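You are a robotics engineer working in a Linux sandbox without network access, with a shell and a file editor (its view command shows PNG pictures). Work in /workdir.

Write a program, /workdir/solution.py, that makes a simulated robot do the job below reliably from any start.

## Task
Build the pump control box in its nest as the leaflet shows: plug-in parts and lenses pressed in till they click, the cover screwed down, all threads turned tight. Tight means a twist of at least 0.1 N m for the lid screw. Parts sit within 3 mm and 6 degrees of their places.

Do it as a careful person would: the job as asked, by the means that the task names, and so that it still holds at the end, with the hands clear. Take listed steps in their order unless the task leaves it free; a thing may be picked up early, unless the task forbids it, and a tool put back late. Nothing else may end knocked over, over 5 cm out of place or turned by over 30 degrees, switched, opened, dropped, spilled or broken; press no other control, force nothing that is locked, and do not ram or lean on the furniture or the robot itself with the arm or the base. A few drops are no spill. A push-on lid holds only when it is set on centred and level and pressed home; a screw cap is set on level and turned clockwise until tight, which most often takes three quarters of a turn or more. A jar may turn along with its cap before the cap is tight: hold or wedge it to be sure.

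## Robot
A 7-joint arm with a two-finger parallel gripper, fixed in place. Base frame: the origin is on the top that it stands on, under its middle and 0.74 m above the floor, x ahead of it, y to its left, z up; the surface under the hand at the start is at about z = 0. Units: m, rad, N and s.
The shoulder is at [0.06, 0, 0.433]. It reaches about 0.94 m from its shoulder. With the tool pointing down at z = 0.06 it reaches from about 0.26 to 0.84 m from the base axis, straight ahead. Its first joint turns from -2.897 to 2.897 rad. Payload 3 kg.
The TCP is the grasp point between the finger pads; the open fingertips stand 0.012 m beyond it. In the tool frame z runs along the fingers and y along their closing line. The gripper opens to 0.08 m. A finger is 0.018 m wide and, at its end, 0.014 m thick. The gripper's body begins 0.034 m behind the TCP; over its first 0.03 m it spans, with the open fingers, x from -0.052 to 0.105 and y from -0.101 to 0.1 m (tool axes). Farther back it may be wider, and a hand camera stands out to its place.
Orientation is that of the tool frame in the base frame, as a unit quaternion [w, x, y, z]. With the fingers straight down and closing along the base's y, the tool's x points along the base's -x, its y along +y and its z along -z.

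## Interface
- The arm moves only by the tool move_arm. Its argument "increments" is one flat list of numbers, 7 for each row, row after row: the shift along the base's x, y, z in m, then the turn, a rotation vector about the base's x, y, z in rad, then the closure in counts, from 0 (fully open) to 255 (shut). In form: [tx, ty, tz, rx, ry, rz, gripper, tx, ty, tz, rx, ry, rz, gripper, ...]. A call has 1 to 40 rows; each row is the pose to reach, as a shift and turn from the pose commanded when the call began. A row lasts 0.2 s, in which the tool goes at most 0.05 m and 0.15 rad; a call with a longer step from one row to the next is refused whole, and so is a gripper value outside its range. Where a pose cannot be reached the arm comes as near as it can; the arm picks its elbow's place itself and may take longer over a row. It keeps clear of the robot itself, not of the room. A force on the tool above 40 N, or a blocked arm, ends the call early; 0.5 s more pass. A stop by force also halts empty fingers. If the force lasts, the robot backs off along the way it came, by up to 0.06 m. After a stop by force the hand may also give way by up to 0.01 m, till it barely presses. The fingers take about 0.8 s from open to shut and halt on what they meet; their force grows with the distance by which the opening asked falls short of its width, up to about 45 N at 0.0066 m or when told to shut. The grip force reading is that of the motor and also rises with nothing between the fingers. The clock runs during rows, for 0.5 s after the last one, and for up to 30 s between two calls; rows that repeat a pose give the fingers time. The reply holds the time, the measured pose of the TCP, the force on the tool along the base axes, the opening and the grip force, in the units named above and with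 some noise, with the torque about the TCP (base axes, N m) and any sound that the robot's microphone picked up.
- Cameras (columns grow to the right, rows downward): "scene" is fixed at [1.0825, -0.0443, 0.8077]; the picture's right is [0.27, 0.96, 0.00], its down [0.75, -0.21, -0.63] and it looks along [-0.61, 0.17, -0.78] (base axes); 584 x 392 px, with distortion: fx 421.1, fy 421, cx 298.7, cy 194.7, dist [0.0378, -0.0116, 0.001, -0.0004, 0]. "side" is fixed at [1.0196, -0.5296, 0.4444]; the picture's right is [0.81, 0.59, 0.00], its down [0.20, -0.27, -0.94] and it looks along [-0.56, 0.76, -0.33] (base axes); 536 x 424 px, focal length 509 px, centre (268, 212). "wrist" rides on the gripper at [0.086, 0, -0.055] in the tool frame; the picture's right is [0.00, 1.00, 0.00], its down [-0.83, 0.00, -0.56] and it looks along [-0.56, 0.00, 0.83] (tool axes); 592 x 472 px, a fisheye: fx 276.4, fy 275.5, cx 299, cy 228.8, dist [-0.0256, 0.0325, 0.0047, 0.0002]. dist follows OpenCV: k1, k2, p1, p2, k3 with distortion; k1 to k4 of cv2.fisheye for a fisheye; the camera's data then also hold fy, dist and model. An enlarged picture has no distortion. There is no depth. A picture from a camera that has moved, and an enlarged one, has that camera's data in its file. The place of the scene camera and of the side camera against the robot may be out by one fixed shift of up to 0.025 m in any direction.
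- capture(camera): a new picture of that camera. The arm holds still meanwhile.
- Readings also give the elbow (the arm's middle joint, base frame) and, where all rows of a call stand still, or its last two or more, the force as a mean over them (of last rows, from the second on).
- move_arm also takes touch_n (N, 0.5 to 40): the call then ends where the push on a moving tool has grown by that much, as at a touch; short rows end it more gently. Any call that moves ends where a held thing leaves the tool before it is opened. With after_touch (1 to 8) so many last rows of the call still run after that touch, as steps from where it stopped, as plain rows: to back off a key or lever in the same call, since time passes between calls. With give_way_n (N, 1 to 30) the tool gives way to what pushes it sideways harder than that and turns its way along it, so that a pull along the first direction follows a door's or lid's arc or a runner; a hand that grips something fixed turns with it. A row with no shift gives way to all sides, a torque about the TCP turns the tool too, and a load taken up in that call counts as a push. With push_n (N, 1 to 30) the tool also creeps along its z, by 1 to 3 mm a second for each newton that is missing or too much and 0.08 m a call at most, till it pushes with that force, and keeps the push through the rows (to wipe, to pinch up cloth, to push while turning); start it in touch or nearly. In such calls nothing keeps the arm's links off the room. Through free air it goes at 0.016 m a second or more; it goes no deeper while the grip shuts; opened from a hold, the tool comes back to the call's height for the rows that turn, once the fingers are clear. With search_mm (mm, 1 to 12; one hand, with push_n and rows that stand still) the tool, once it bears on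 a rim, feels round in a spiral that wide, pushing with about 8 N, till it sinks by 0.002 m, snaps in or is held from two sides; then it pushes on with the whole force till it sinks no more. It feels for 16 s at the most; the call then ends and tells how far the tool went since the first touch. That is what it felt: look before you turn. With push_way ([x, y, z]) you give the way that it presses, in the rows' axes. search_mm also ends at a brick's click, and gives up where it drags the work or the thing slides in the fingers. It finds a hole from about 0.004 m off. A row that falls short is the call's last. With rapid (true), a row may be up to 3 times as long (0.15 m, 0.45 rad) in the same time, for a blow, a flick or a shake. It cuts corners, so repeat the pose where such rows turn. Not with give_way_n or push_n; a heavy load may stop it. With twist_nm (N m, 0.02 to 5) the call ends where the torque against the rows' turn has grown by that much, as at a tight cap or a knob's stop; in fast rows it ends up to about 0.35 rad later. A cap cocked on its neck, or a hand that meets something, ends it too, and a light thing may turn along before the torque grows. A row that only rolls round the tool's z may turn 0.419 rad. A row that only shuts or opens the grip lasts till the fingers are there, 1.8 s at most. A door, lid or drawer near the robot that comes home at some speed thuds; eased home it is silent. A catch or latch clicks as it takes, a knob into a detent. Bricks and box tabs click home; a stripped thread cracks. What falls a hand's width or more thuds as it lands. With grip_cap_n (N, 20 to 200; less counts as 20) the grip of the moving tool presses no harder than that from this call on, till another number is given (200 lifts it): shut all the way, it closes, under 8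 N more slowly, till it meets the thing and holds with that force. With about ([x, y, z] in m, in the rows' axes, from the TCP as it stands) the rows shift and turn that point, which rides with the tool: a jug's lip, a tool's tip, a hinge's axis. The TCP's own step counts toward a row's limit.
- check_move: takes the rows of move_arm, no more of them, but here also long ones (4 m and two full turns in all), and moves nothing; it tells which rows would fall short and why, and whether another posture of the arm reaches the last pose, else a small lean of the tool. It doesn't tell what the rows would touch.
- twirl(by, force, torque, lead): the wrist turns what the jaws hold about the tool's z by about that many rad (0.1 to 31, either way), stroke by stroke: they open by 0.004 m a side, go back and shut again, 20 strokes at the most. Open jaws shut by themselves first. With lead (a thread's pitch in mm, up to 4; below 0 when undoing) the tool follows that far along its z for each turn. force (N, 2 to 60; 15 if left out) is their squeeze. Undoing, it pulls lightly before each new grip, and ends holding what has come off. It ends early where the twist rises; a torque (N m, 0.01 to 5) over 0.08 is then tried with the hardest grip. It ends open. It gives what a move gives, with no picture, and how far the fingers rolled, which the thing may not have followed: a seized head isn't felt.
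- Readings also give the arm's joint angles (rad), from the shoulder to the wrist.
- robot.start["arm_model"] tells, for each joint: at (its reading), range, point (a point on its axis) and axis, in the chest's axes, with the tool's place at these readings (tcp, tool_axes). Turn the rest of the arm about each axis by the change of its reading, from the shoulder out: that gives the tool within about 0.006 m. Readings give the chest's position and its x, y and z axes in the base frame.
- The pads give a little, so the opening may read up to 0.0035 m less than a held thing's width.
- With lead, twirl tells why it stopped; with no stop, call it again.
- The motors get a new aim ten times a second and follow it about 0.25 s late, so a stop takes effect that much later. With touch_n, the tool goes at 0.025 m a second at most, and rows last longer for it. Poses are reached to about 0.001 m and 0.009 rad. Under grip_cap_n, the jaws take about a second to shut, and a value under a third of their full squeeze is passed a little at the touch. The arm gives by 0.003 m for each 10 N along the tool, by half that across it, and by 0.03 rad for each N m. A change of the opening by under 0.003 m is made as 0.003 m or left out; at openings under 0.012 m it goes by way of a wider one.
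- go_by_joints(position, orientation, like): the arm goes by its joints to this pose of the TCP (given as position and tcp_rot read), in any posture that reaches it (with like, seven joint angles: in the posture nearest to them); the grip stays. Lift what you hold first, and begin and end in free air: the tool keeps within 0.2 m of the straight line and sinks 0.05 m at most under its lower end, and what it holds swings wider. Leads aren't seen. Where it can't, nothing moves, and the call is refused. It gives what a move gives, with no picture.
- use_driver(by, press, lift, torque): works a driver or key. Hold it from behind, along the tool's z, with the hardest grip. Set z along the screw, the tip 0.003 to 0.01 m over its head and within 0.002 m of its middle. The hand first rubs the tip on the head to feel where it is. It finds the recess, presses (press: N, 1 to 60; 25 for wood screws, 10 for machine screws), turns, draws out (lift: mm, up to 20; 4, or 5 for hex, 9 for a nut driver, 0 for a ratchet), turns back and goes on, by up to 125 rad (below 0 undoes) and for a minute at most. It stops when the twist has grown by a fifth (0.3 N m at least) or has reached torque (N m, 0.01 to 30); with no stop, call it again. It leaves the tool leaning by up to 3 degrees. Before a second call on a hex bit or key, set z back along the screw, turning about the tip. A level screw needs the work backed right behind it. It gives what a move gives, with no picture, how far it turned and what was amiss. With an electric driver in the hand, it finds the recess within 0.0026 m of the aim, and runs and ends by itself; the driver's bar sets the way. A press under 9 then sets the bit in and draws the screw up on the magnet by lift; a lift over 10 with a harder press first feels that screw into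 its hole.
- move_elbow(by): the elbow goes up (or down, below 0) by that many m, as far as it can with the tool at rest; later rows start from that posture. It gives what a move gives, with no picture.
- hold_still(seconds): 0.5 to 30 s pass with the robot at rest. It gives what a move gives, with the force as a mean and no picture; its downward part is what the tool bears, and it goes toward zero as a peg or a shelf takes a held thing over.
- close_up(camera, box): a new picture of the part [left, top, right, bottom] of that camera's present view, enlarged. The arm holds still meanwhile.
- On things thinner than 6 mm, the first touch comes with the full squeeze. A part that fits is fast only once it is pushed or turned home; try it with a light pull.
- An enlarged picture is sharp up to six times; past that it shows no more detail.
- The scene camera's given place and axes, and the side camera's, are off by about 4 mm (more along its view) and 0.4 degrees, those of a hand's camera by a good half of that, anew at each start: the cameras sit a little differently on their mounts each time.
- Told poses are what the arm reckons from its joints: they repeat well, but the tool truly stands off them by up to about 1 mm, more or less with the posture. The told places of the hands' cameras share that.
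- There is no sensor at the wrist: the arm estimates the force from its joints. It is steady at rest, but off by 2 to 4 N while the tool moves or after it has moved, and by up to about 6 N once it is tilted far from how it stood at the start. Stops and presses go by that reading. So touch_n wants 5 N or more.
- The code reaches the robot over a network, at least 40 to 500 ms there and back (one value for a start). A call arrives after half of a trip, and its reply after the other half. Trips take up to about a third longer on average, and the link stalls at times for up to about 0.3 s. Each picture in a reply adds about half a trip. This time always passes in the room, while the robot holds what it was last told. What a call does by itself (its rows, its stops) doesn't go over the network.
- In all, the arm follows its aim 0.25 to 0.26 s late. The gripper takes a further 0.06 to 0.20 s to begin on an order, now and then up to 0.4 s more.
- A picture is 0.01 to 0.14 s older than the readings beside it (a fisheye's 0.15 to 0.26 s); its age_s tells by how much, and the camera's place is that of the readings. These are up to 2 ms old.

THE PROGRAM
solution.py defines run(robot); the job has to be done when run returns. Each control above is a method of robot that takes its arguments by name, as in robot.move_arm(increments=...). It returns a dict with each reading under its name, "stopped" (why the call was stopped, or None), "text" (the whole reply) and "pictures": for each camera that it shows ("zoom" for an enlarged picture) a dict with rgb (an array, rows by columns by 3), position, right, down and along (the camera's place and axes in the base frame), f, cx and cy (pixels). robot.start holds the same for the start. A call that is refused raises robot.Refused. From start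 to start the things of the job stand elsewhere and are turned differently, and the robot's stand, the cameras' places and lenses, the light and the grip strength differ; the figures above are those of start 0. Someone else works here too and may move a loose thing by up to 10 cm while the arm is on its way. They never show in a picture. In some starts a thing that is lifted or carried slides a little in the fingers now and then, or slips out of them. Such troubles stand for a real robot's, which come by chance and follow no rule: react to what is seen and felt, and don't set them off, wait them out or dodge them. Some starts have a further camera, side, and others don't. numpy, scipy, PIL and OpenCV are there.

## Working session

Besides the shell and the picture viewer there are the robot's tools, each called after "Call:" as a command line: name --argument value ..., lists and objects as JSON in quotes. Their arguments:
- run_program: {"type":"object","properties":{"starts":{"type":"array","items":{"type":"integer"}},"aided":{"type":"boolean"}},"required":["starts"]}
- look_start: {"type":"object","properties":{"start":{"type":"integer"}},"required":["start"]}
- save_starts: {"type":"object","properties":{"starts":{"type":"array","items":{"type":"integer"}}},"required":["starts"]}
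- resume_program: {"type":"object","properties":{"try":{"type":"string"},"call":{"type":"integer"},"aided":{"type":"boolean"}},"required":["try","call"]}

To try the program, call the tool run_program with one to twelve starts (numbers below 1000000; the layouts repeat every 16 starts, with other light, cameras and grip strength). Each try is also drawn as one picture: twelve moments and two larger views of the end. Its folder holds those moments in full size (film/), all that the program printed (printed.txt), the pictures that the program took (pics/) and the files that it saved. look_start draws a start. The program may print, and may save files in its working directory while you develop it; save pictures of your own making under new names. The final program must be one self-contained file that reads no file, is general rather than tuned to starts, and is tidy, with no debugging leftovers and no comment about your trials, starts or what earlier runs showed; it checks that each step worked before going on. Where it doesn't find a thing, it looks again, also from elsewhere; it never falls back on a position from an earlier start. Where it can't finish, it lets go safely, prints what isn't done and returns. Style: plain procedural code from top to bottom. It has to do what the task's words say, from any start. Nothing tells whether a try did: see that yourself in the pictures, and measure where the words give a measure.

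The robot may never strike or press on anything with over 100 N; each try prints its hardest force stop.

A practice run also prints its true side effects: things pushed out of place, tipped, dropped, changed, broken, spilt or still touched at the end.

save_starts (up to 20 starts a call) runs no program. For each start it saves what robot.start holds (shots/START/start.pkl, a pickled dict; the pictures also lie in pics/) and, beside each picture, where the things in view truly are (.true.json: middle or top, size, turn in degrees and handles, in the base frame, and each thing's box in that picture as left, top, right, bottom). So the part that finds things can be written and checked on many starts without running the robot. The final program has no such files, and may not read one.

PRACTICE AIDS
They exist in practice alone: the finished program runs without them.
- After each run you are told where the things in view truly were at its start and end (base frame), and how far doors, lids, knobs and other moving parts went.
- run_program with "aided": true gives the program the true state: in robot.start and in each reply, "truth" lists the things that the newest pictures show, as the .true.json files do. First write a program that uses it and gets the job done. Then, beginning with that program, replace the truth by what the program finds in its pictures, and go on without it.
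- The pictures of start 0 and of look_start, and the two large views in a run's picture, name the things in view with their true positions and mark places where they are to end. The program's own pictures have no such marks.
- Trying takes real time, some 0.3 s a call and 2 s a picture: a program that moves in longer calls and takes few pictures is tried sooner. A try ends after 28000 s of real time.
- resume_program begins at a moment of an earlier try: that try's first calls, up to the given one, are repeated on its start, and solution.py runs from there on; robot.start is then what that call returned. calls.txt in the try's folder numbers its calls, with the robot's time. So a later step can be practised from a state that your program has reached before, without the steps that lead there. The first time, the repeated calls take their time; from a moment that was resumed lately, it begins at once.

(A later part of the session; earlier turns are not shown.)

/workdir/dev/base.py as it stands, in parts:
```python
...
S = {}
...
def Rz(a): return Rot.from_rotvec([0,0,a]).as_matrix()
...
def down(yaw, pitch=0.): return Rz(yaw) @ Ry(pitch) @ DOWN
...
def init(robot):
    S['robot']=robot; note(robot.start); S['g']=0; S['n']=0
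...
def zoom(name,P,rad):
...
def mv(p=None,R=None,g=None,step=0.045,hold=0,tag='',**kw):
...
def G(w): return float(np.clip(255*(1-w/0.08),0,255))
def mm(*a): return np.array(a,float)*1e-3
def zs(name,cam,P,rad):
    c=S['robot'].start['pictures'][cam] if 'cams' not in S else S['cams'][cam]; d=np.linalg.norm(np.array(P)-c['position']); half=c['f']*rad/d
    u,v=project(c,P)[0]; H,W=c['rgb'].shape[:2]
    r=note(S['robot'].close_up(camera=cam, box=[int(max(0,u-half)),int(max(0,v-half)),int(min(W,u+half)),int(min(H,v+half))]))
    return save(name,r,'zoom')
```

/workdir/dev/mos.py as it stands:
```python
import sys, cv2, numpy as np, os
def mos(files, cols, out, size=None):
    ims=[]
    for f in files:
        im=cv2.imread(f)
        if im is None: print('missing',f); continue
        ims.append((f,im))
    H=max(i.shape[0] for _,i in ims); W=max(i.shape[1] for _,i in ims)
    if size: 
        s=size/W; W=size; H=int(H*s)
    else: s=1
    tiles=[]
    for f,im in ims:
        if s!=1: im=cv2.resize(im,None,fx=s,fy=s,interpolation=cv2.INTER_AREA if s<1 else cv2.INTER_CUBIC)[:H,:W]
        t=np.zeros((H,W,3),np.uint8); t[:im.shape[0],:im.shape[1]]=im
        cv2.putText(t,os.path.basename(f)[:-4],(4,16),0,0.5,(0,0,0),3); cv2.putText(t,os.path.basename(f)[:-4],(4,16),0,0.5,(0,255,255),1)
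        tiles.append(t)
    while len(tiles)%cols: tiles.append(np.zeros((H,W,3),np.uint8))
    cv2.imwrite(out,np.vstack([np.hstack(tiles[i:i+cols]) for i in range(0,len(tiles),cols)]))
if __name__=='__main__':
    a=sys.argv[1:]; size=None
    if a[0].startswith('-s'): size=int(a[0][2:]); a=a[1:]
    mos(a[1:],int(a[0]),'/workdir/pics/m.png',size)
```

Call:
run_program --starts '[13]'

```text
start 13: the program ran to its end; ended at 119 s after 83 calls; force stops 2, the hardest at 40 N; side effects: none; picture: runs/008_start13/film.png
truly, at the start (base frame, m): cable grommet middle [0.291, 0.109, 0.009], turned 29.0 degrees; cable grommet middle [0.336, 0.127, 0.009], turned -12.0 degrees; cable grommet middle [0.204, 0.1, 0.009], turned 41.0 degrees; control board middle [0.203, 0.305, 0.014], turned -2.0 degrees; control box cover middle [-0.039, 0.303, 0.029], turned 26.0 degrees; mains plug middle [0.537, 0.075, 0.013], turned -1.0 degrees; motor plug middle [0.596, 0.091, 0.013], turned -14.0 degrees; sensor plug middle [0.671, 0.263, 0.013], turned 32.0 degrees; fuse carrier middle [0.701, 0.052, 0.012], turned 26.0 degrees; fuse carrier middle [0.878, 0.187, 0.012], turned 8.0 degrees; motor relay middle [0.606, 0.355, 0.018], turned 13.0 degrees; program module middle [0.73, 0.352, 0.016], turned 17.0 degrees; plug-in capacitor middle [0.776, 0.148, 0.022], turned 0.0 degrees; green lamp lens middle [0.625, 0.3, 0.014], turned 0.0 degrees; red lamp lens middle [0.67, 0.3, 0.014], turned 0.0 degrees; lid screw middle [0.715, 0.3, 0.016], turned 0.0 degrees
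truly, at the end (base frame, m): cable grommet middle [0.291, 0.109, 0.009], turned 29.0 degrees; cable grommet middle [0.336, 0.127, 0.009], turned -12.0 degrees; cable grommet middle [0.204, 0.1, 0.009], turned 41.0 degrees; control board middle [0.203, 0.305, 0.014], turned -2.0 degrees; control box cover middle [-0.039, 0.303, 0.029], turned 26.0 degrees; mains plug middle [0.537, 0.075, 0.013], turned -1.0 degrees; motor plug middle [0.596, 0.091, 0.013], turned -14.0 degrees; sensor plug middle [0.671, 0.263, 0.013], turned 32.0 degrees; fuse carrier middle [0.701, 0.052, 0.012], turned 26.0 degrees; fuse carrier middle [0.878, 0.187, 0.012], turned 8.0 degrees; motor relay middle [0.606, 0.355, 0.018], turned 13.0 degrees; program module middle [0.73, 0.352, 0.016], turned 17.0 degrees; plug-in capacitor middle [0.776, 0.148, 0.022], turned 0.0 degrees; green lamp lens middle [0.625, 0.3, 0.014], turned 0.0 degrees; red lamp lens middle [0.67, 0.3, 0.014], turned 0.0 degrees; lid screw middle [0.715, 0.3, 0.016], turned 0.0 degrees
 0.] [0.5, 0.3, 0.4]
servo [ 0.8 -0.1 -1.1] 1 0 err [ 0.1 -0.8 -0.4] rot [0. 0. 0.] [1.0, 1.9, 1.5]
  final [ 0.1 -0.8 -0.4]
         t=91 p [470.4 227.3 180.4] dp [-0.4  0.5  0.4] dr [0. 0. 0.] F [0.9, 0.4, 1.1] T [0.13, -0.06, -0.1] gap 0.08 0.2   {'stops so far': '2, the hardest at 40 N'}
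servo [-10.4 -17.3 -30.4] 1 0 err [ 0.2 -0.3 -0.4] rot [0. 0. 2.] [0.5, 0.9, 1.4]
servo [-0.2  0.3  0.4] 1 0 err [ 0.2 -0.2 -0.1] rot [ 0.  0. -2.] [0.6, 0.9, 1.2]
servo [-0.2  0.2  0.1] 1 0 err [ 0.2 -0.2 -0.2] rot [0. 0. 0.] [0.6, 0.9, 1.2]
servo [-0.2  0.2  0.2] 1 0 err [-0.4  0.2 -0.4] rot [0. 0. 0.] [1.7, 1.5, 1.1]
servo [ 0.4 -0.2  0.4] 1 0 err [1.  0.5 0.7] rot [0. 0. 0.] [-0.2, 0.1, 0.5]
  final [1.  0.5 0.7]
         t=98 p [451.1 228.4 179.9] dp [-0.6  0.2 -0.1] dr [-2.  0.  0.] F [0.7, -0.3, 0.8] T [0.31, -0.02, -0.04] gap 0.08 0.1   {'stops so far': '2, the hardest at 40 N'}
servo [  8.9 -18.4 -29.9] 1 0 err [0.3 0.1 0.5] rot [2. 0. 2.] [2.9, 0.9, 2.5]
servo [-0.3 -0.1 -0.5] 1 0 err [-0.1 -0.7  0.3] rot [ 0.  0. -2.] [1.7, 0.6, 1.7]
servo [ 0.1  0.7 -0.3] 1 0 err [ 0.   0.  -1.2] rot [0. 0. 0.] [0.9, 1.2, 2.0]
servo [0.  0.  1.2] 1 0 err [0.3 0.1 0.2] rot [0. 0. 0.] [1.1, 1.2, 2.0]
servo [-0.3 -0.1 -0.2] 1 0 err [0.3 0.  0.1] rot [0. 0. 0.] [1.1, 1.2, 2.0]
  final [0.3 0.  0.1]
         t=106 p [439.8 212.8 180.6] dp [-0.4 -0.   0.6] dr [ 0. -2.  0.] F [2.8, 0.7, 2.3] T [0.12, 0.04, -0.1] gap 0.08 0.0   {'stops so far': '2, the hardest at 40 N'}
servo [ 20.2  -2.8 -30.6] 1 0 err [-0.2  0.  -0.8] rot [-0.  4.  2.] [-0.8, 1.2, 0.0]
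servo [0.2 0.  0.8] 1 0 err [-0.3 -0.1  0.5] rot [ 0. -2. -2.] [0.1, -0.3, -1.0]
servo [ 0.3  0.1 -0.5] 1 0 err [0.4 0.5 0.1] rot [0. 0. 0.] [0.4, -0.9, -0.5]
servo [-0.4 -0.5 -0.1] 1 0 err [-0.2 -0.5  0.2] rot [0. 0. 0.] [0.3, -1.1, 0.7]
servo [ 0.2  0.5 -0.2] 1 0 err [ 0.3  0.5 -1. ] rot [0. 0. 0.] [0.1, -0.2, 2.2]
  final [ 0.3  0.5 -1. ]
         t=113 p [446.2 194.6 181.1] dp [-0.7 -0.3  1.1] dr [ 0. -2.  0.] F [1.2, 2.2, 2.3] T [-0.1, 0.04, 0.05] gap 0.08 0.0   {'stops so far': '2, the hardest at 40 N'}
servo [ 13.8  15.4 -31.1] 1 0 err [ 0.3 -0.3 -1. ] rot [-2.  4. -0.] [1.8, 0.5, 2.9]
servo [-0.3  0.3  1. ] 1 0 err [-0.1  0.1  0.4] rot [ 2. -2.  0.] [0.4, 0.0, 2.1]
servo [ 0.1 -0.1 -0.4] 1 0 err [-0.3  0.4  0.5] rot [0. 0. 0.] [0.2, 1.1, 1.8]
servo [ 0.3 -0.4 -0.5] 1 0 err [ 0.5 -0.3 -0.7] rot [0. 0. 0.] [-0.8, 0.9, 1.5]
servo [-0.5  0.3  0.7] 1 0 err [-0.3  0.3  0.7] rot [0. 0. 0.] [1.5, 0.3, 1.3]
  final [-0.3  0.3  0.7]
```

```bash
cd /workdir; cat runs/008_start13/printed.txt | cut -c1-130
```

```text
         t=3 p [450.6 199.2 200.4] dp [ 0.6 -0.8  0.4] dr [0. 0. 0.] F [0.5, -1.2, 0.2] T [0.24, -0.12, -0.08] gap 0.08 0.0   
 [  0.   0. -10.] 1 0 err [-0.6  0.5  0. ] rot [0. 0. 0.] [0.9, -0.1, 1.7]
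 [  0.   0. -10.] 1 0 err [ 0.2  0.1 -0. ] rot [0. 0. 0.] [1.0, 0.1, 2.3]
 [  0.   0. -10.] 1 0 err [ 0.2  0.  -0.3] rot [0. 0. 0.] [-0.4, -0.4, 2.1]
 [  0.   0. -10.] 1 0 err [ 0.1 -0.1  0.3] rot [0. 0. 0.] [-0.3, 0.7, 2.3]
 [  0.   0. -10.] 1 0 err [ 0.   0.  -0.3] rot [0. 0. 0.] [0.3, 0.0, 2.8]
 [  0.   0. -10.] 5 0 err [-0.4  0.6  0.1] rot [0. 0. 0.] [-0.1, 0.6, 4.1]
 [  0.   0. -10.] 5 0 err [-0.3 -0.5  0.1] rot [0. 0. 0.] [0.7, 0.6, 1.3]
 [  0.   0. -10.] 5 0 err [ 0.6  0.2 -0.2] rot [0. 0. 0.] [0.3, 0.1, 1.2]
 [  0.   0. -10.] 5 0 err [ 0.   0.1 -0.1] rot [0. 0. 0.] [1.8, 0.2, 1.9]
 [  0.   0. -10.] 5 0 err [-0.3 -0.2  0.4] rot [0. 0. 0.] [0.6, -0.4, 2.5]
         t=21 p [450.  199.8 100.2] dp [  0.   -0.2 -99.8] dr [0. 0. 0.] F [0.6, -0.3, 2.5] T [0.07, -0.15, -0.16] gap 0.08 0.1   
 [  0.   0. -10.] 5 3 err [ 0.1 -0.3  0. ] rot [0. 0. 0.] [1.7, 0.3, 2.3]
 [  0.   0. -10.] 5 3 err [0.2 0.  0.2] rot [0. 0. 0.] [0.1, 0.9, 1.6]
 [  0.   0. -10.] 5 3 err [-0.1  0.5 -0.1] rot [0. 0. 0.] [0.3, -0.4, 0.2]
 [  0.   0. -10.] 5 3 err [ 0.2  0.1 -0.5] rot [0. 0. 0.] [1.6, 0.8, 0.3]
touch [  0.   0. -10.] 3 0 err [-0.4 -0.2  0.3] rot [0. 0. 0.] [1.3, 1.3, 3.9]
touch [  0.   0. -10.] 3 0 err [0.5 0.2 0.3] rot [0. 0. 0.] [0.7, -0.2, 3.4]
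touch [  0.   0. -10.] 3 0 err [-0.6 -0.1 -0.1] rot [0. 0. 0.] [0.8, 0.2, 1.6]
touch [  0.   0. -10.] 3 0 err [0.  0.4 5.9] rot [2. 0. 2.] [0.6, -0.9, 1.2]
         t=39 p [449.7 200.2  26.2] dp [  -0.3    0.2 -173.8] dr [0. 0. 0.] F [1.0, 0.0, 2.0] T [0.21, 0.05, -0.12] gap 0.08 0.0 S
 [ 0.  0. -2.] 1 0 err [-0.3  0.4  2.1] rot [0. 0. 0.] [-0.6, 0.2, 2.5]
 [ 0.  0. -2.] 1 0 err [0.2 0.  1.6] rot [4. 0. 2.] [-0.4, -0.3, 5.2]
 [ 0.  0. -2.] 1 0 err [0.1 0.1 1.9] rot [ 4. -0.  2.] [-2.1, -1.0, 9.1]
 [ 0.  0. -2.] 1 0 err [0.1 0.1 1.7] rot [8. 0. 0.] [-3.6, -2.5, 14.7]
 [ 0.  0. -2.] 1 0 err [ 0.2 -0.1  1.6] rot [ 6. -0.  2.] [-4.5, -4.3, 19.9]
 [0. 0. 0.] 1 3 err [0. 0. 0.] rot [ 0. -0.  2.] [-4.5, -4.3, 20.0]
 [0. 0. 0.] 1 3 err [0. 0. 0.] rot [0. 0. 0.] [-4.4, -4.3, 20.0]
 [0. 0. 0.] 1 3 err [0. 0. 0.] rot [0. 0. 0.] [-4.4, -4.3, 20.0]
 [0.4 0.  0. ] 1 0 err [-0.4  0.   0. ] rot [0. 0. 0.] [-4.4, -4.2, 20.0]
 [0.4 0.  0. ] 1 0 err [ 0.1  0.1 -0.1] rot [0. 0. 0.] [-6.2, -3.1, 20.7]
 [0.4 0.  0. ] 1 0 err [-0.4  0.   0. ] rot [ 2.  0. -0.] [-6.1, -3.0, 20.6]
 [0.4 0.  0. ] 1 0 err [-0.4  0.   0. ] rot [0. 0. 0.] [-7.2, -3.3, 21.1]
 [0.4 0.  0. ] 1 0 err [-0.4  0.   0. ] rot [ 0. -0.  2.] [-7.2, -3.3, 21.2]
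 [-0.4  0.   0. ] 1 0 err [0.4 0.  0. ] rot [0. 0. 0.] [-7.3, -3.4, 21.2]
 [-0.4  0.   0. ] 1 0 err [ 0.6  0.1 -0.1] rot [0. 0. 0.] [-7.3, -3.3, 21.2]
 [-0.4  0.   0. ] 1 0 err [0.4 0.  0. ] rot [0. 0. 0.] [-7.3, -3.3, 21.3]
 [-0.4  0.   0. ] 1 0 err [0.3 0.  0. ] rot [ 0. -2. -0.] [-4.0, -3.0, 20.2]
 [-0.4  0.   0. ] 1 0 err [0.4 0.  0. ] rot [-2. -0. -0.] [-3.8, -3.0, 20.1]
 [0.  0.4 0. ] 1 0 err [ 0.  -0.4  0. ] rot [0. 0. 0.] [-3.9, -3.1, 20.2]
 [0.  0.4 0. ] 1 0 err [ 0.  -0.2  0.1] rot [ 0.  0. -2.] [-3.2, -5.6, 20.2]
 [0.  0.4 0. ] 1 0 err [ 0.  -0.4  0. ] rot [0. 0. 0.] [-3.2, -5.9, 20.4]
 [0.  0.4 0. ] 1 0 err [ 0.  -0.4  0. ] rot [0. 0. 0.] [-3.2, -5.9, 20.4]
 [0.  0.4 0. ] 1 0 err [ 0.  -0.4  0. ] rot [0. 0. 0.] [-3.1, -5.9, 20.4]
 [ 0.  -0.8  0. ] 1 0 err [0.  0.8 0. ] rot [0. 0. 0.] [-3.3, -5.9, 20.4]
 [ 0.  -0.8  0. ] 1 0 err [ 0.   0.7 -0.1] rot [0. 0. 0.] [-3.5, -3.2, 19.6]
 [ 0.  -0.8  0. ] 1 0 err [0.  0.8 0. ] rot [0. 0. 0.] [-3.3, -3.2, 19.8]
 [ 0.  -0.8  0. ] 1 0 err [0.  0.6 0. ] rot [2. 0. 0.] [-3.2, 0.2, 19.1]
 [ 0.  -0.8  0. ] 1 0 err [0.  0.8 0. ] rot [0. 0. 0.] [-3.2, 0.1, 19.0]
push [0. 0. 0.] 3 0 err [-0.2  0.   0.5] rot [-10.  -0.  -2.] [-1.7, 3.7, 9.7]
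push [0. 0. 0.] 3 0 err [ 0.  -1.6  0.4] rot [-4.  0. -2.] [-2.7, 2.9, 10.3]
push [0. 0. 0.] 3 0 err [-0.3 -0.6  0.2] rot [-4.  2. -2.] [-0.6, 2.2, 6.9]
push [0. 0. 0.] 3 0 err [-0.1  0.   0. ] rot [0. 0. 0.] [-2.2, 0.8, 7.8]
         t=83 p [479.6 208.5 178. ] dp [-0.4 -1.5 -2. ] dr [0. 0. 0.] F [0.0, 1.3, 1.0] T [0.02, -0.2, -0.24] gap 0.08 0.0   {'sto
servo [-19.6   1.5 -28. ] 1 0 err [ 0.1 -0.8 -0.4] rot [-2.  0.  0.] [0.2, 1.1, 2.1]
servo [-0.1  0.8  0.4] 1 0 err [ 0.8  0.2 -0.4] rot [2. 0. 0.] [-0.1, 1.2, 1.6]
servo [-0.8 -0.2  0.4] 1 0 err [ 0.   0.7 -0.2] rot [0. 0. 0.] [0.8, 2.1, 1.1]
servo [ 0.  -0.7  0.2] 1 0 err [-0.8  0.1  1.1] rot [0. 0. 0.] [0.5, 0.3, 0.4]
servo [ 0.8 -0.1 -1.1] 1 0 err [ 0.1 -0.8 -0.4] rot [0. 0. 0.] [1.0, 1.9, 1.5]
  final [ 0.1 -0.8 -0.4]
         t=91 p [470.4 227.3 180.4] dp [-0.4  0.5  0.4] dr [0. 0. 0.] F [0.9, 0.4, 1.1] T [0.13, -0.06, -0.1] gap 0.08 0.2   {'sto
servo [-10.4 -17.3 -30.4] 1 0 err [ 0.2 -0.3 -0.4] rot [0. 0. 2.] [0.5, 0.9, 1.4]
servo [-0.2  0.3  0.4] 1 0 err [ 0.2 -0.2 -0.1] rot [ 0.  0. -2.] [0.6, 0.9, 1.2]
servo [-0.2  0.2  0.1] 1 0 err [ 0.2 -0.2 -0.2] rot [0. 0. 0.] [0.6, 0.9, 1.2]
servo [-0.2  0.2  0.2] 1 0 err [-0.4  0.2 -0.4] rot [0. 0. 0.] [1.7, 1.5, 1.1]
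servo [ 0.4 -0.2  0.4] 1 0 err [1.  0.5 0.7] rot [0. 0. 0.] [-0.2, 0.1, 0.5]
  final [1.  0.5 0.7]
         t=98 p [451.1 228.4 179.9] dp [-0.6  0.2 -0.1] dr [-2.  0.  0.] F [0.7, -0.3, 0.8] T [0.31, -0.02, -0.04] gap 0.08 0.1   
servo [  8.9 -18.4 -29.9] 1 0 err [0.3 0.1 0.5] rot [2. 0. 2.] [2.9, 0.9, 2.5]
servo [-0.3 -0.1 -0.5] 1 0 err [-0.1 -0.7  0.3] rot [ 0.  0. -2.] [1.7, 0.6, 1.7]
servo [ 0.1  0.7 -0.3] 1 0 err [ 0.   0.  -1.2] rot [0. 0. 0.] [0.9, 1.2, 2.0]
servo [0.  0.  1.2] 1 0 err [0.3 0.1 0.2] rot [0. 0. 0.] [1.1, 1.2, 2.0]
servo [-0.3 -0.1 -0.2] 1 0 err [0.3 0.  0.1] rot [0. 0. 0.] [1.1, 1.2, 2.0]
  final [0.3 0.  0.1]
         t=106 p [439.8 212.8 180.6] dp [-0.4 -0.   0.6] dr [ 0. -2.  0.] F [2.8, 0.7, 2.3] T [0.12, 0.04, -0.1] gap 0.08 0.0   {'
servo [ 20.2  -2.8 -30.6] 1 0 err [-0.2  0.  -0.8] rot [-0.  4.  2.] [-0.8, 1.2, 0.0]
servo [0.2 0.  0.8] 1 0 err [-0.3 -0.1  0.5] rot [ 0. -2. -2.] [0.1, -0.3, -1.0]
servo [ 0.3  0.1 -0.5] 1 0 err [0.4 0.5 0.1] rot [0. 0. 0.] [0.4, -0.9, -0.5]
servo [-0.4 -0.5 -0.1] 1 0 err [-0.2 -0.5  0.2] rot [0. 0. 0.] [0.3, -1.1, 0.7]
servo [ 0.2  0.5 -0.2] 1 0 err [ 0.3  0.5 -1. ] rot [0. 0. 0.] [0.1, -0.2, 2.2]
  final [ 0.3  0.5 -1. ]
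         t=113 p [446.2 194.6 181.1] dp [-0.7 -0.3  1.1] dr [ 0. -2.  0.] F [1.2, 2.2, 2.3] T [-0.1, 0.04, 0.05] gap 0.08 0.0   {'
servo [ 13.8  15.4 -31.1] 1 0 err [ 0.3 -0.3 -1. ] rot [-2.  4. -0.] [1.8, 0.5, 2.9]
servo [-0.3  0.3  1. ] 1 0 err [-0.1  0.1  0.4] rot [ 2. -2.  0.] [0.4, 0.0, 2.1]
servo [ 0.1 -0.1 -0.4] 1 0 err [-0.3  0.4  0.5] rot [0. 0. 0.] [0.2, 1.1, 1.8]
servo [ 0.3 -0.4 -0.5] 1 0 err [ 0.5 -0.3 -0.7] rot [0. 0. 0.] [-0.8, 0.9, 1.5]
servo [-0.5  0.3  0.7] 1 0 err [-0.3  0.3  0.7] rot [0. 0. 0.] [1.5, 0.3, 1.3]
  final [-0.3  0.3  0.7]
```

```bash
cd /workdir; cat >> dev/base.py <<'E'
def settle(p,tol=0.00035):
    for i in range(6):
        e=(S['p']-p)[:2]
        if np.linalg.norm(e)<tol: break
        mv(np.array(p)+[0,0,0.002*(1-i%2)],tag='settle')
def pick(x,y,a,z,w,cap=200,zup=120,name=None):
    R=down(np.radians(a))
    mv(mm(x,y,zup),R,g=G((w+12)*1e-3)); mv(mm(x,y,z+20)); mv(mm(x,y,z),tag='down',step=0.01)
    mv(g=255,grip_cap_n=cap,tag='grip'); at=S['p'].copy()
    mv(mm(x,y,zup),tag='lift')
    if name: zoom('held_'+name,S['p'],0.035)
    return Rz(-np.radians(a))@(at-mm(x,y,0))
E
cat > dev/e7.py <<'E'
def run(robot):
    init(robot)
    BX=mm(449.2,264.8,0)
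    # board
    a=-0.0312; hs=mm(202.1,304.9,0)+Rz(a)@mm(0,-4,0)
    off=pick(hs[0]*1e3,hs[1]*1e3,np.degrees(a),26,22,name='board')
    T=BX+mm(0,4,0)+off
    mv(T+mm(0,0,94),down(0)); mv(T+mm(0,0,36),tag='above'); settle(T+mm(0,0,36))
    zs('board_ab','side',BX+mm(0,0,30),0.1)
    mv(hold=25,push_n=8,tag='push')
    mv(g=G(0.034),tag='open'); mv(T+mm(0,0,100)); zoom('board_in',BX+mm(0,8,22),0.1)
    B=BX+mm(0,8,22)
    for name,(x,y,a,H,w),(sx,sy) in [('relay',(604.5,354.7,13,36,17),(46,34)),('cap',(775.4,147.9,0,43,28),(-46,32)),('module',(729.4,352.2,17,32,8),(0,36))]:
        off=pick(x,y,a,H-2,w,name=name)
        T=B+mm(sx,sy,0)+off
        mv(T+mm(0,0,70),down(0)); mv(T+mm(0,0,12),tag='above'); settle(T+mm(0,0,12))
        zoom(name+'_ab',S['p']-mm(0,0,H-10),0.035)
        mv(hold=15,push_n=8,tag='push8')
        mv(hold=10,push_n=15,tag='push15')
        mv(hold=10,push_n=28,tag='push28')
        zoom(name+'_in',S['p']-mm(0,0,H-10),0.035)
        mv(g=G((w+6)*1e-3),tag='open'); mv(T+mm(0,0,70))
    zs('end','side',BX+mm(0,0,30),0.1)
E
cat dev/base.py dev/e7.py > solution.py
```

```text
(no output)
```

Call:
run_program --starts '[13]'

```text
start 13: the program ran to its end; ended at 138 s after 78 calls; force stops 0; side effects: none; picture: runs/009_start13/film.png
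truly, at the start (base frame, m): cable grommet middle [0.291, 0.109, 0.009], turned 29.0 degrees; cable grommet middle [0.336, 0.127, 0.009], turned -12.0 degrees; cable grommet middle [0.204, 0.1, 0.009], turned 41.0 degrees; control board middle [0.203, 0.305, 0.014], turned -2.0 degrees; control box cover middle [-0.039, 0.303, 0.029], turned 26.0 degrees; mains plug middle [0.537, 0.075, 0.013], turned -1.0 degrees; motor plug middle [0.596, 0.091, 0.013], turned -14.0 degrees; sensor plug middle [0.671, 0.263, 0.013], turned 32.0 degrees; fuse carrier middle [0.701, 0.052, 0.012], turned 26.0 degrees; fuse carrier middle [0.878, 0.187, 0.012], turned 8.0 degrees; motor relay middle [0.606, 0.355, 0.018], turned 13.0 degrees; program module middle [0.73, 0.352, 0.016], turned 17.0 degrees; plug-in capacitor middle [0.776, 0.148, 0.022], turned 0.0 degrees; green lamp lens middle [0.625, 0.3, 0.014], turned 0.0 degrees; red lamp lens middle [0.67, 0.3, 0.014], turned 0.0 degrees; lid screw middle [0.715, 0.3, 0.016], turned 0.0 degrees
truly, at the end (base frame, m): cable grommet middle [0.291, 0.109, 0.009], turned 29.0 degrees; cable grommet middle [0.336, 0.127, 0.009], turned -12.0 degrees; cable grommet middle [0.204, 0.1, 0.009], turned 41.0 degrees; control board middle [0.199, 0.305, 0.014], turned -2.0 degrees; control box cover middle [-0.039, 0.303, 0.029], turned 26.0 degrees; mains plug middle [0.537, 0.075, 0.013], turned -1.0 degrees; motor plug middle [0.596, 0.091, 0.013], turned -14.0 degrees; sensor plug middle [0.671, 0.263, 0.013], turned 32.0 degrees; fuse carrier middle [0.701, 0.052, 0.012], turned 26.0 degrees; fuse carrier middle [0.878, 0.187, 0.012], turned 8.0 degrees; motor relay middle [0.598, 0.388, 0.009], turned 35.0 degrees;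 program module middle [0.452, 0.31, 0.03], turned 0.0 degrees; plug-in capacitor middle [0.405, 0.305, 0.036], turned 0.0 degrees; green lamp lens middle [0.625, 0.3, 0.014], turned 0.0 degrees; red lamp lens middle [0.67, 0.3, 0.014], turned 0.0 degrees; lid screw middle [0.715, 0.3, 0.016], turned 0.0 degrees
.0] gap 0.0199 0.0   
down     t=105 p [728.8 351.   20. ] dp [ -0.6  -1.2 -10. ] dr [5. 7. 2.] F [1.7, 0.8, 2.6] T [-0.1, -0.02, -0.19] gap 0.0199 0.0   
grip     t=106 p [729.  351.1  20.4] dp [-0.4 -1.1 -9.6] dr [3. 5. 2.] F [1.2, 1.2, 2.3] T [-0.15, -0.09, -0.16] gap 0.0082 43.2   {'mean force': [1.2, 1.2, 2.32]}
lift     t=108 p [728.7 351.7 110.2] dp [-0.7 -0.5 -9.8] dr [2. 2. 4.] F [0.7, 0.3, 0.4] T [0.06, -0.12, -0.12] gap 0.0082 43.1   
held_module [204, 245, 393, 434] 645.6 297.5 -38.1 (592, 592, 3)
         t=112 p [449.1 307.6 102.8] dp [ 0.6 -0.3 -9.6] dr [0. 4. 4.] F [0.7, -0.4, 1.4] T [0.04, -0.02, -0.11] gap 0.0082 42.9   
above    t=113 p [448.4 307.2  44.6] dp [-0.1 -0.7 -9.8] dr [0. 2. 4.] F [1.3, 1.1, 1.2] T [0.07, 0.04, 0.04] gap 0.0082 43.0   
settle   t=115 p [447.8 307.4  46.2] dp [ -0.7  -0.5 -10.2] dr [0. 2. 4.] F [2.4, -0.1, 1.9] T [0.21, 0.21, -0.04] gap 0.0082 42.9   
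settle   t=117 p [447.7 307.6  44.2] dp [ -0.8  -0.3 -10.2] dr [0. 4. 4.] F [1.7, -0.2, 2.5] T [0.22, 0.15, -0.06] gap 0.0082 42.2   
settle   t=118 p [448.1 307.6  47. ] dp [-0.4 -0.3 -9.4] dr [0. 2. 4.] F [-0.4, 0.7, 1.3] T [0.23, -0.1, -0.15] gap 0.0082 43.3   
settle   t=119 p [447.7 307.6  44.6] dp [-0.8 -0.3 -9.8] dr [0. 2. 4.] F [1.0, -1.5, 2.1] T [0.42, 0.01, -0.07] gap 0.0082 42.8   
settle   t=120 p [447.6 307.5  46.6] dp [-0.9 -0.4 -9.8] dr [0. 2. 4.] F [0.9, -0.1, 0.7] T [0.24, 0.05, -0.04] gap 0.0082 42.6   
settle   t=121 p [447.2 307.4  44.2] dp [ -1.3  -0.5 -10.2] dr [0. 4. 4.] F [0.7, 1.3, 2.2] T [0.05, 0.09, -0.07] gap 0.0082 42.9   
module_ab [215, 212, 382, 379] 843.8 297.8 55.4 (592, 592, 3)
push8    t=126 p [448.2 307.6  34.3] dp [ -0.3  -0.3 -20.1] dr [2. 2. 4.] F [2.9, 0.3, 6.6] T [0.21, 0.15, 0.05] gap 0.0082 42.6   {'mean force': [1.72, 0.1, 4.92]}
push15   t=130 p [448.9 308.4  34.2] dp [ 0.7  0.8 -0.1] dr [2. 0. 4.] F [1.4, -0.1, 15.0] T [0.16, 0.22, 0.04] gap 0.0082 43.0   {'mean force': [-0.09, -0.64, 14.54]}
push28   t=133 p [449.8 309.4  34.2] dp [0.9 1.  0. ] dr [  6. -10.   2.] F [-4.4, -4.7, 32.6] T [0.27, 0.3, 0.09] gap 0.0082 43.4   {'mean force': [-2.65, -2.11, 27.08]}
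module_in [214, 211, 382, 379] 838.8 299.5 58.2 (592, 592, 3)
open     t=136 p [450.  309.6  33.7] dp [ 0.2  0.2 -0.5] dr [  6. -10.   4.] F [-0.3, 1.0, 2.7] T [-0.01, -0.28, -0.01] gap 0.014 0.1   {'mean force': [-0.33, 1.03, 2.7]}
         t=137 p [445.7 305.1 100.7] dp [ -2.8  -2.8 -11.7] dr [4. 2. 4.] F [0.3, 0.5, 0.7] T [0.03, -0.08, 0.04] gap 0.014 0.0
```

```bash
cd /workdir; cat runs/009_start13/printed.txt | grep -v '^  *t=' | grep -v '(592' | cut -c1-250 | sed 's/T \[[^]]*\]//'; python3 dev/mos.py -s400 4 runs/009_start13/{held_board,board_ab,board_in,held_relay,relay_ab,relay_in,cap_ab,cap_in,held_module,module_ab,module_in,end}.png
```

```text
down     t=7 p [202.  300.4  26. ] dp [ 0.  -0.5 -0. ] dr [0. 2. 1.] F [1.9, -0.4, 1.6]  gap 0.0335 0.0   
grip     t=9 p [202.1 300.4  26.2] dp [ 0.1 -0.5  0.2] dr [0. 2. 1.] F [0.4, 0.1, 2.4]  gap 0.0199 43.4   {'mean force': [1.99, -0.31, 2.17]}
lift     t=10 p [202.  300.9 120.2] dp [ 0.  -0.   0.2] dr [0. 0. 1.] F [0.8, 1.2, 0.8]  gap 0.0 33.0 STOP stopped in row 3: the held thing left the tool; the commanded pose is now the measured one {'stopped in row 3': 'the held t
above    t=15 p [449.2 267.9  62.7] dp [-0.1 -0.4  0.5] dr [-2.  0. -2.] F [0.1, -0.2, 1.8]  gap 0.0 32.9   
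settle   t=16 p [449.2 268.5  64.3] dp [-0.1  0.2  0.1] dr [-2. -2. -2.] F [0.6, -0.7, 1.2]  gap 0.0 32.9   
push     t=23 p [449.2 269.   32.3] dp [ -0.1   0.7 -31.9] dr [-2. -2.  0.] F [0.7, 0.5, 3.0]  gap 0.0 33.2   {'mean force': [0.95, -0.04, 2.04]}
open     t=25 p [449.2 268.9  32.4] dp [ 0.  -0.1  0.1] dr [-2. -2. -2.] F [0.7, 0.5, 3.0]  gap 0.0339 0.0   {'mean force': [0.7, 0.47, 2.94]}
down     t=32 p [604.4 353.5  33.6] dp [-0.1 -1.2 -0.4] dr [2. 4. 4.] F [1.9, 0.1, 2.7]  gap 0.0289 0.1   
grip     t=33 p [604.1 353.4  33.3] dp [-0.4 -1.3 -0.7] dr [2. 4. 4.] F [1.9, 0.6, 3.0]  gap 0.0164 43.2   {'mean force': [1.89, 0.59, 3.03]}
lift     t=34 p [604.5 354.  120.2] dp [ 0.  -0.7  0.2] dr [4. 2. 4.] F [-0.1, 2.2, 2.7]  gap 0.0 33.8 STOP stopped in row 2: the held thing left the tool; the commanded pose is now the measured one {'stopped in row 2': 'the he
above    t=38 p [495.3 305.6  66.9] dp [ 0.8 -0.  -0.4] dr [0. 0. 8.] F [0.6, 1.6, 0.5]  gap 0.0 33.4   
settle   t=40 p [495.1 305.4  69.6] dp [ 0.6 -0.2  0.3] dr [ 0. -2.  8.] F [0.3, 1.4, -0.2]  gap 0.0 33.4   
settle   t=41 p [494.9 305.4  67.2] dp [ 0.4 -0.2 -0.1] dr [0. 0. 8.] F [-1.0, 0.4, 2.2]  gap 0.0 33.3   
settle   t=42 p [495.2 305.6  69.6] dp [ 0.7 -0.   0.3] dr [ 0. -2.  8.] F [-0.1, 0.8, 2.9]  gap 0.0 33.3   
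settle   t=43 p [495.1 305.4  67. ] dp [ 0.6 -0.2 -0.3] dr [0. 0. 8.] F [0.8, -0.6, 1.5]  gap 0.0 32.8   
settle   t=44 p [494.9 305.7  69.5] dp [0.4 0.1 0.2] dr [ 0. -2.  8.] F [1.0, -0.7, 1.0]  gap 0.0 32.8   
settle   t=46 p [494.8 305.2  67. ] dp [ 0.3 -0.4 -0.3] dr [0. 0. 8.] F [0.3, -0.3, 0.3]  gap 0.0 33.6   
push8    t=50 p [494.8 306.1  43.6] dp [  0.3   0.5 -23.7] dr [0. 0. 8.] F [-0.2, -0.5, 2.6]  gap 0.0 32.8   {'mean force': [0.86, 0.16, 2.07]}
push15   t=54 p [495.1 306.4  26.2] dp [  0.3   0.3 -17.4] dr [ 0. -2.  8.] F [-2.8, -1.7, 13.4]  gap 0.0 33.4   {'mean force': [-1.36, -0.69, 7.99]}
push28   t=57 p [495.2 306.4  26.2] dp [0.1 0.  0. ] dr [ 0. -2.  8.] F [-8.1, -5.5, 28.8]  gap 0.0 32.8   {'mean force': [-7.72, -5.31, 27.7]}
open     t=60 p [495.3 306.5  26.2] dp [0.1 0.1 0. ] dr [0. 0. 6.] F [-1.4, -0.4, 2.5]  gap 0.023 0.1   {'mean force': [-1.32, -0.34, 3.0]}
down     t=67 p [774.8 147.2  30.6] dp [ -0.6  -0.7 -10.4] dr [0. 0. 6.] F [1.3, 1.8, 1.0]  gap 0.0402 0.1   
grip     t=69 p [774.6 147.3  30.1] dp [ -0.8  -0.6 -10.9] dr [0. 0. 6.] F [1.4, 1.8, 1.2]  gap 0.0281 43.7   {'mean force': [1.34, 1.79, 1.09]}
lift     t=70 p [774.4 147.7 109.2] dp [ -1.   -0.2 -10.8] dr [0. 0. 6.] F [0.8, 0.8, 1.8]  gap 0.0281 42.8   
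above    t=75 p [401.4 303.5  53.3] dp [ -1.   -0.7 -10.8] dr [ 2. -2.  8.] F [1.5, -0.3, 0.5]  gap 0.0281 42.9   
settle   t=76 p [401.8 303.4  55.1] dp [ -0.6  -0.8 -11. ] dr [0. 0. 6.] F [0.7, 0.3, 0.8]  gap 0.0281 43.5   
settle   t=78 p [401.6 303.6  53.1] dp [ -0.8  -0.6 -11. ] dr [0. 0. 6.] F [1.7, 0.6, 1.2]  gap 0.0281 43.3   
settle   t=79 p [401.6 303.5  55.1] dp [ -0.8  -0.7 -11. ] dr [0. 0. 6.] F [1.8, -1.0, 2.3]  gap 0.0281 43.0   
settle   t=80 p [401.7 303.7  53.1] dp [ -0.7  -0.5 -11. ] dr [0. 0. 6.] F [1.9, 0.6, 0.8]  gap 0.0281 43.6   
settle   t=81 p [401.8 303.5  55.1] dp [ -0.6  -0.7 -11. ] dr [0. 0. 6.] F [0.5, 0.1, 1.2]  gap 0.0281 42.8   
settle   t=82 p [401.6 303.6  52.6] dp [ -0.8  -0.6 -11.5] dr [0. 0. 6.] F [-0.2, -0.7, 0.5]  gap 0.0281 43.3   
push8    t=87 p [402.  303.8  44. ] dp [ -0.4  -0.4 -20.1] dr [ 0. -2.  6.] F [-1.3, 0.0, 9.2]  gap 0.0281 43.1   {'mean force': [-0.3, 0.21, 5.37]}
push15   t=90 p [402.2 304.   44. ] dp [0.2 0.2 0. ] dr [ 2. -4. 10.] F [-1.3, -0.1, 13.6]  gap 0.0281 43.2   {'mean force': [-1.39, 0.64, 14.15]}
push28   t=94 p [402.6 304.3  44.1] dp [0.4 0.3 0.1] dr [ 4. -6. 10.] F [-3.9, -1.8, 27.6]  gap 0.0281 43.0   {'mean force': [-4.31, -2.83, 27.28]}
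open     t=98 p [402.7 304.6  43.9] dp [ 0.1  0.3 -0.2] dr [ 2. -8.  8.] F [1.9, 0.5, 0.6]  gap 0.0339 0.0   {'mean force': [1.87, 0.38, 0.83]}
down     t=105 p [728.8 351.   20. ] dp [ -0.6  -1.2 -10. ] dr [5. 7. 2.] F [1.7, 0.8, 2.6]  gap 0.0199 0.0   
grip     t=106 p [729.  351.1  20.4] dp [-0.4 -1.1 -9.6] dr [3. 5. 2.] F [1.2, 1.2, 2.3]  gap 0.0082 43.2   {'mean force': [1.2, 1.2, 2.32]}
lift     t=108 p [728.7 351.7 110.2] dp [-0.7 -0.5 -9.8] dr [2. 2. 4.] F [0.7, 0.3, 0.4]  gap 0.0082 43.1   
above    t=113 p [448.4 307.2  44.6] dp [-0.1 -0.7 -9.8] dr [0. 2. 4.] F [1.3, 1.1, 1.2]  gap 0.0082 43.0   
settle   t=115 p [447.8 307.4  46.2] dp [ -0.7  -0.5 -10.2] dr [0. 2. 4.] F [2.4, -0.1, 1.9]  gap 0.0082 42.9   
settle   t=117 p [447.7 307.6  44.2] dp [ -0.8  -0.3 -10.2] dr [0. 4. 4.] F [1.7, -0.2, 2.5]  gap 0.0082 42.2   
settle   t=118 p [448.1 307.6  47. ] dp [-0.4 -0.3 -9.4] dr [0. 2. 4.] F [-0.4, 0.7, 1.3]  gap 0.0082 43.3   
settle   t=119 p [447.7 307.6  44.6] dp [-0.8 -0.3 -9.8] dr [0. 2. 4.] F [1.0, -1.5, 2.1]  gap 0.0082 42.8   
settle   t=120 p [447.6 307.5  46.6] dp [-0.9 -0.4 -9.8] dr [0. 2. 4.] F [0.9, -0.1, 0.7]  gap 0.0082 42.6   
settle   t=121 p [447.2 307.4  44.2] dp [ -1.3  -0.5 -10.2] dr [0. 4. 4.] F [0.7, 1.3, 2.2]  gap 0.0082 42.9   
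push8    t=126 p [448.2 307.6  34.3] dp [ -0.3  -0.3 -20.1] dr [2. 2. 4.] F [2.9, 0.3, 6.6]  gap 0.0082 42.6   {'mean force': [1.72, 0.1, 4.92]}
push15   t=130 p [448.9 308.4  34.2] dp [ 0.7  0.8 -0.1] dr [2. 0. 4.] F [1.4, -0.1, 15.0]  gap 0.0082 43.0   {'mean force': [-0.09, -0.64, 14.54]}
push28   t=133 p [449.8 309.4  34.2] dp [0.9 1.  0. ] dr [  6. -10.   2.] F [-4.4, -4.7, 32.6]  gap 0.0082 43.4   {'mean force': [-2.65, -2.11, 27.08]}
open     t=136 p [450.  309.6  33.7] dp [ 0.2  0.2 -0.5] dr [  6. -10.   4.] F [-0.3, 1.0, 2.7]  gap 0.014 0.1   {'mean force': [-0.33, 1.03, 2.7]}
```

View /workdir/pics/m.png

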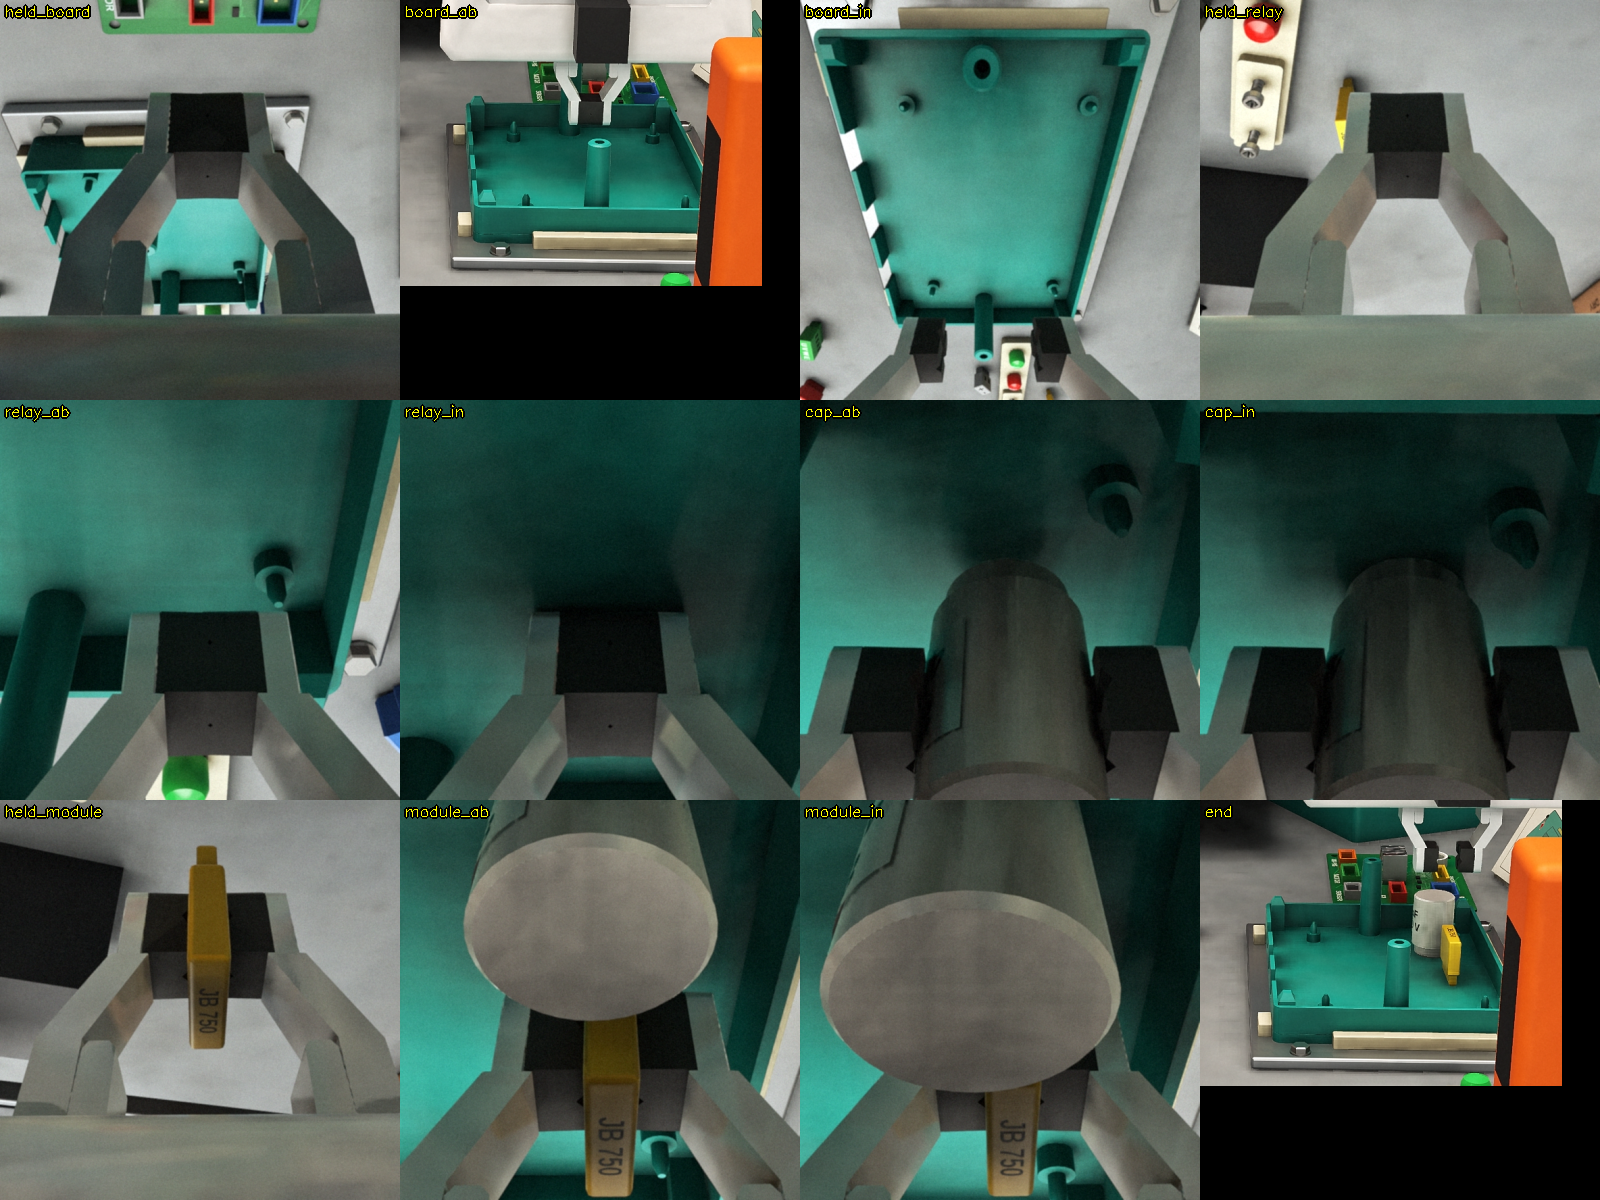

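```bash
cd /workdir; head -30 runs/009_start13/calls.txt | cut -c1-250; grep -n -i -A1 'left the tool' runs/009_start13/printed.txt | cut -c1-900; ls runs/009_start13 runs/009_start13/film | head -60
```

```text
1 4.0 s move_arm
2 5.6 s move_arm
3 7.0 s move_arm
4 8.6 s move_arm
5 10.4 s move_arm
6 11.0 s close_up
7 13.6 s move_arm
8 15.0 s move_arm
9 16.2 s move_arm
10 16.7 s close_up
11 23.1 s move_arm
12 24.8 s move_arm
13 26.3 s move_arm
14 26.9 s close_up
15 28.9 s move_arm
16 30.3 s move_arm
17 31.7 s move_arm
18 33.1 s move_arm
19 34.5 s move_arm
20 35.0 s close_up
21 36.9 s move_arm
22 38.4 s move_arm
23 39.5 s move_arm
24 40.7 s move_arm
25 41.9 s move_arm
26 43.1 s move_arm
27 44.4 s move_arm
28 45.6 s move_arm
29 46.1 s close_up
30 50.5 s move_arm
5:lift     t=10 p [202.  300.9 120.2] dp [ 0.  -0.   0.2] dr [0. 0. 1.] F [0.8, 1.2, 0.8] T [0.12, -0.09, 0.0] gap 0.0 33.0 STOP stopped in row 3: the held thing left the tool; the commanded pose is now the measured one {'stopped in row 3': 'the held thing left the tool; the commanded pose is now the measured one'}
6-held_board [204, 245, 393, 434] 645.6 297.5 -38.1 (592, 592, 3)
--
18:lift     t=34 p [604.5 354.  120.2] dp [ 0.  -0.7  0.2] dr [4. 2. 4.] F [-0.1, 2.2, 2.7] T [-0.14, -0.11, -0.07] gap 0.0 33.8 STOP stopped in row 2: the held thing left the tool; the commanded pose is now the measured one {'stopped in row 2': 'the held thing left the tool; the commanded pose is now the measured one'}
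19-held_relay [204, 245, 393, 434] 645.6 297.5 -38.1 (592, 592, 3)
runs/009_start13:
board_ab.pkl
board_ab.png
board_in.pkl
board_in.png
calls.txt
cap_ab.pkl
cap_ab.png
cap_in.pkl
cap_in.png
end.pkl
end.png
film
film.png
held_board.pkl
held_board.png
held_cap.pkl
held_cap.png
held_module.pkl
held_module.png
held_relay.pkl
held_relay.png
module_ab.pkl
module_ab.png
module_in.pkl
module_in.png
pics
printed.txt
relay_ab.pkl
relay_ab.png
relay_in.pkl
relay_in.png
solution.py

runs/009_start13/film:
00_0s.png
01_11s.png
02_23s.png
03_35s.png
04_46s.png
05_60s.png
06_71s.png
07_82s.png
08_97s.png
09_112s.png
10_126s.png
11_138s.png
```

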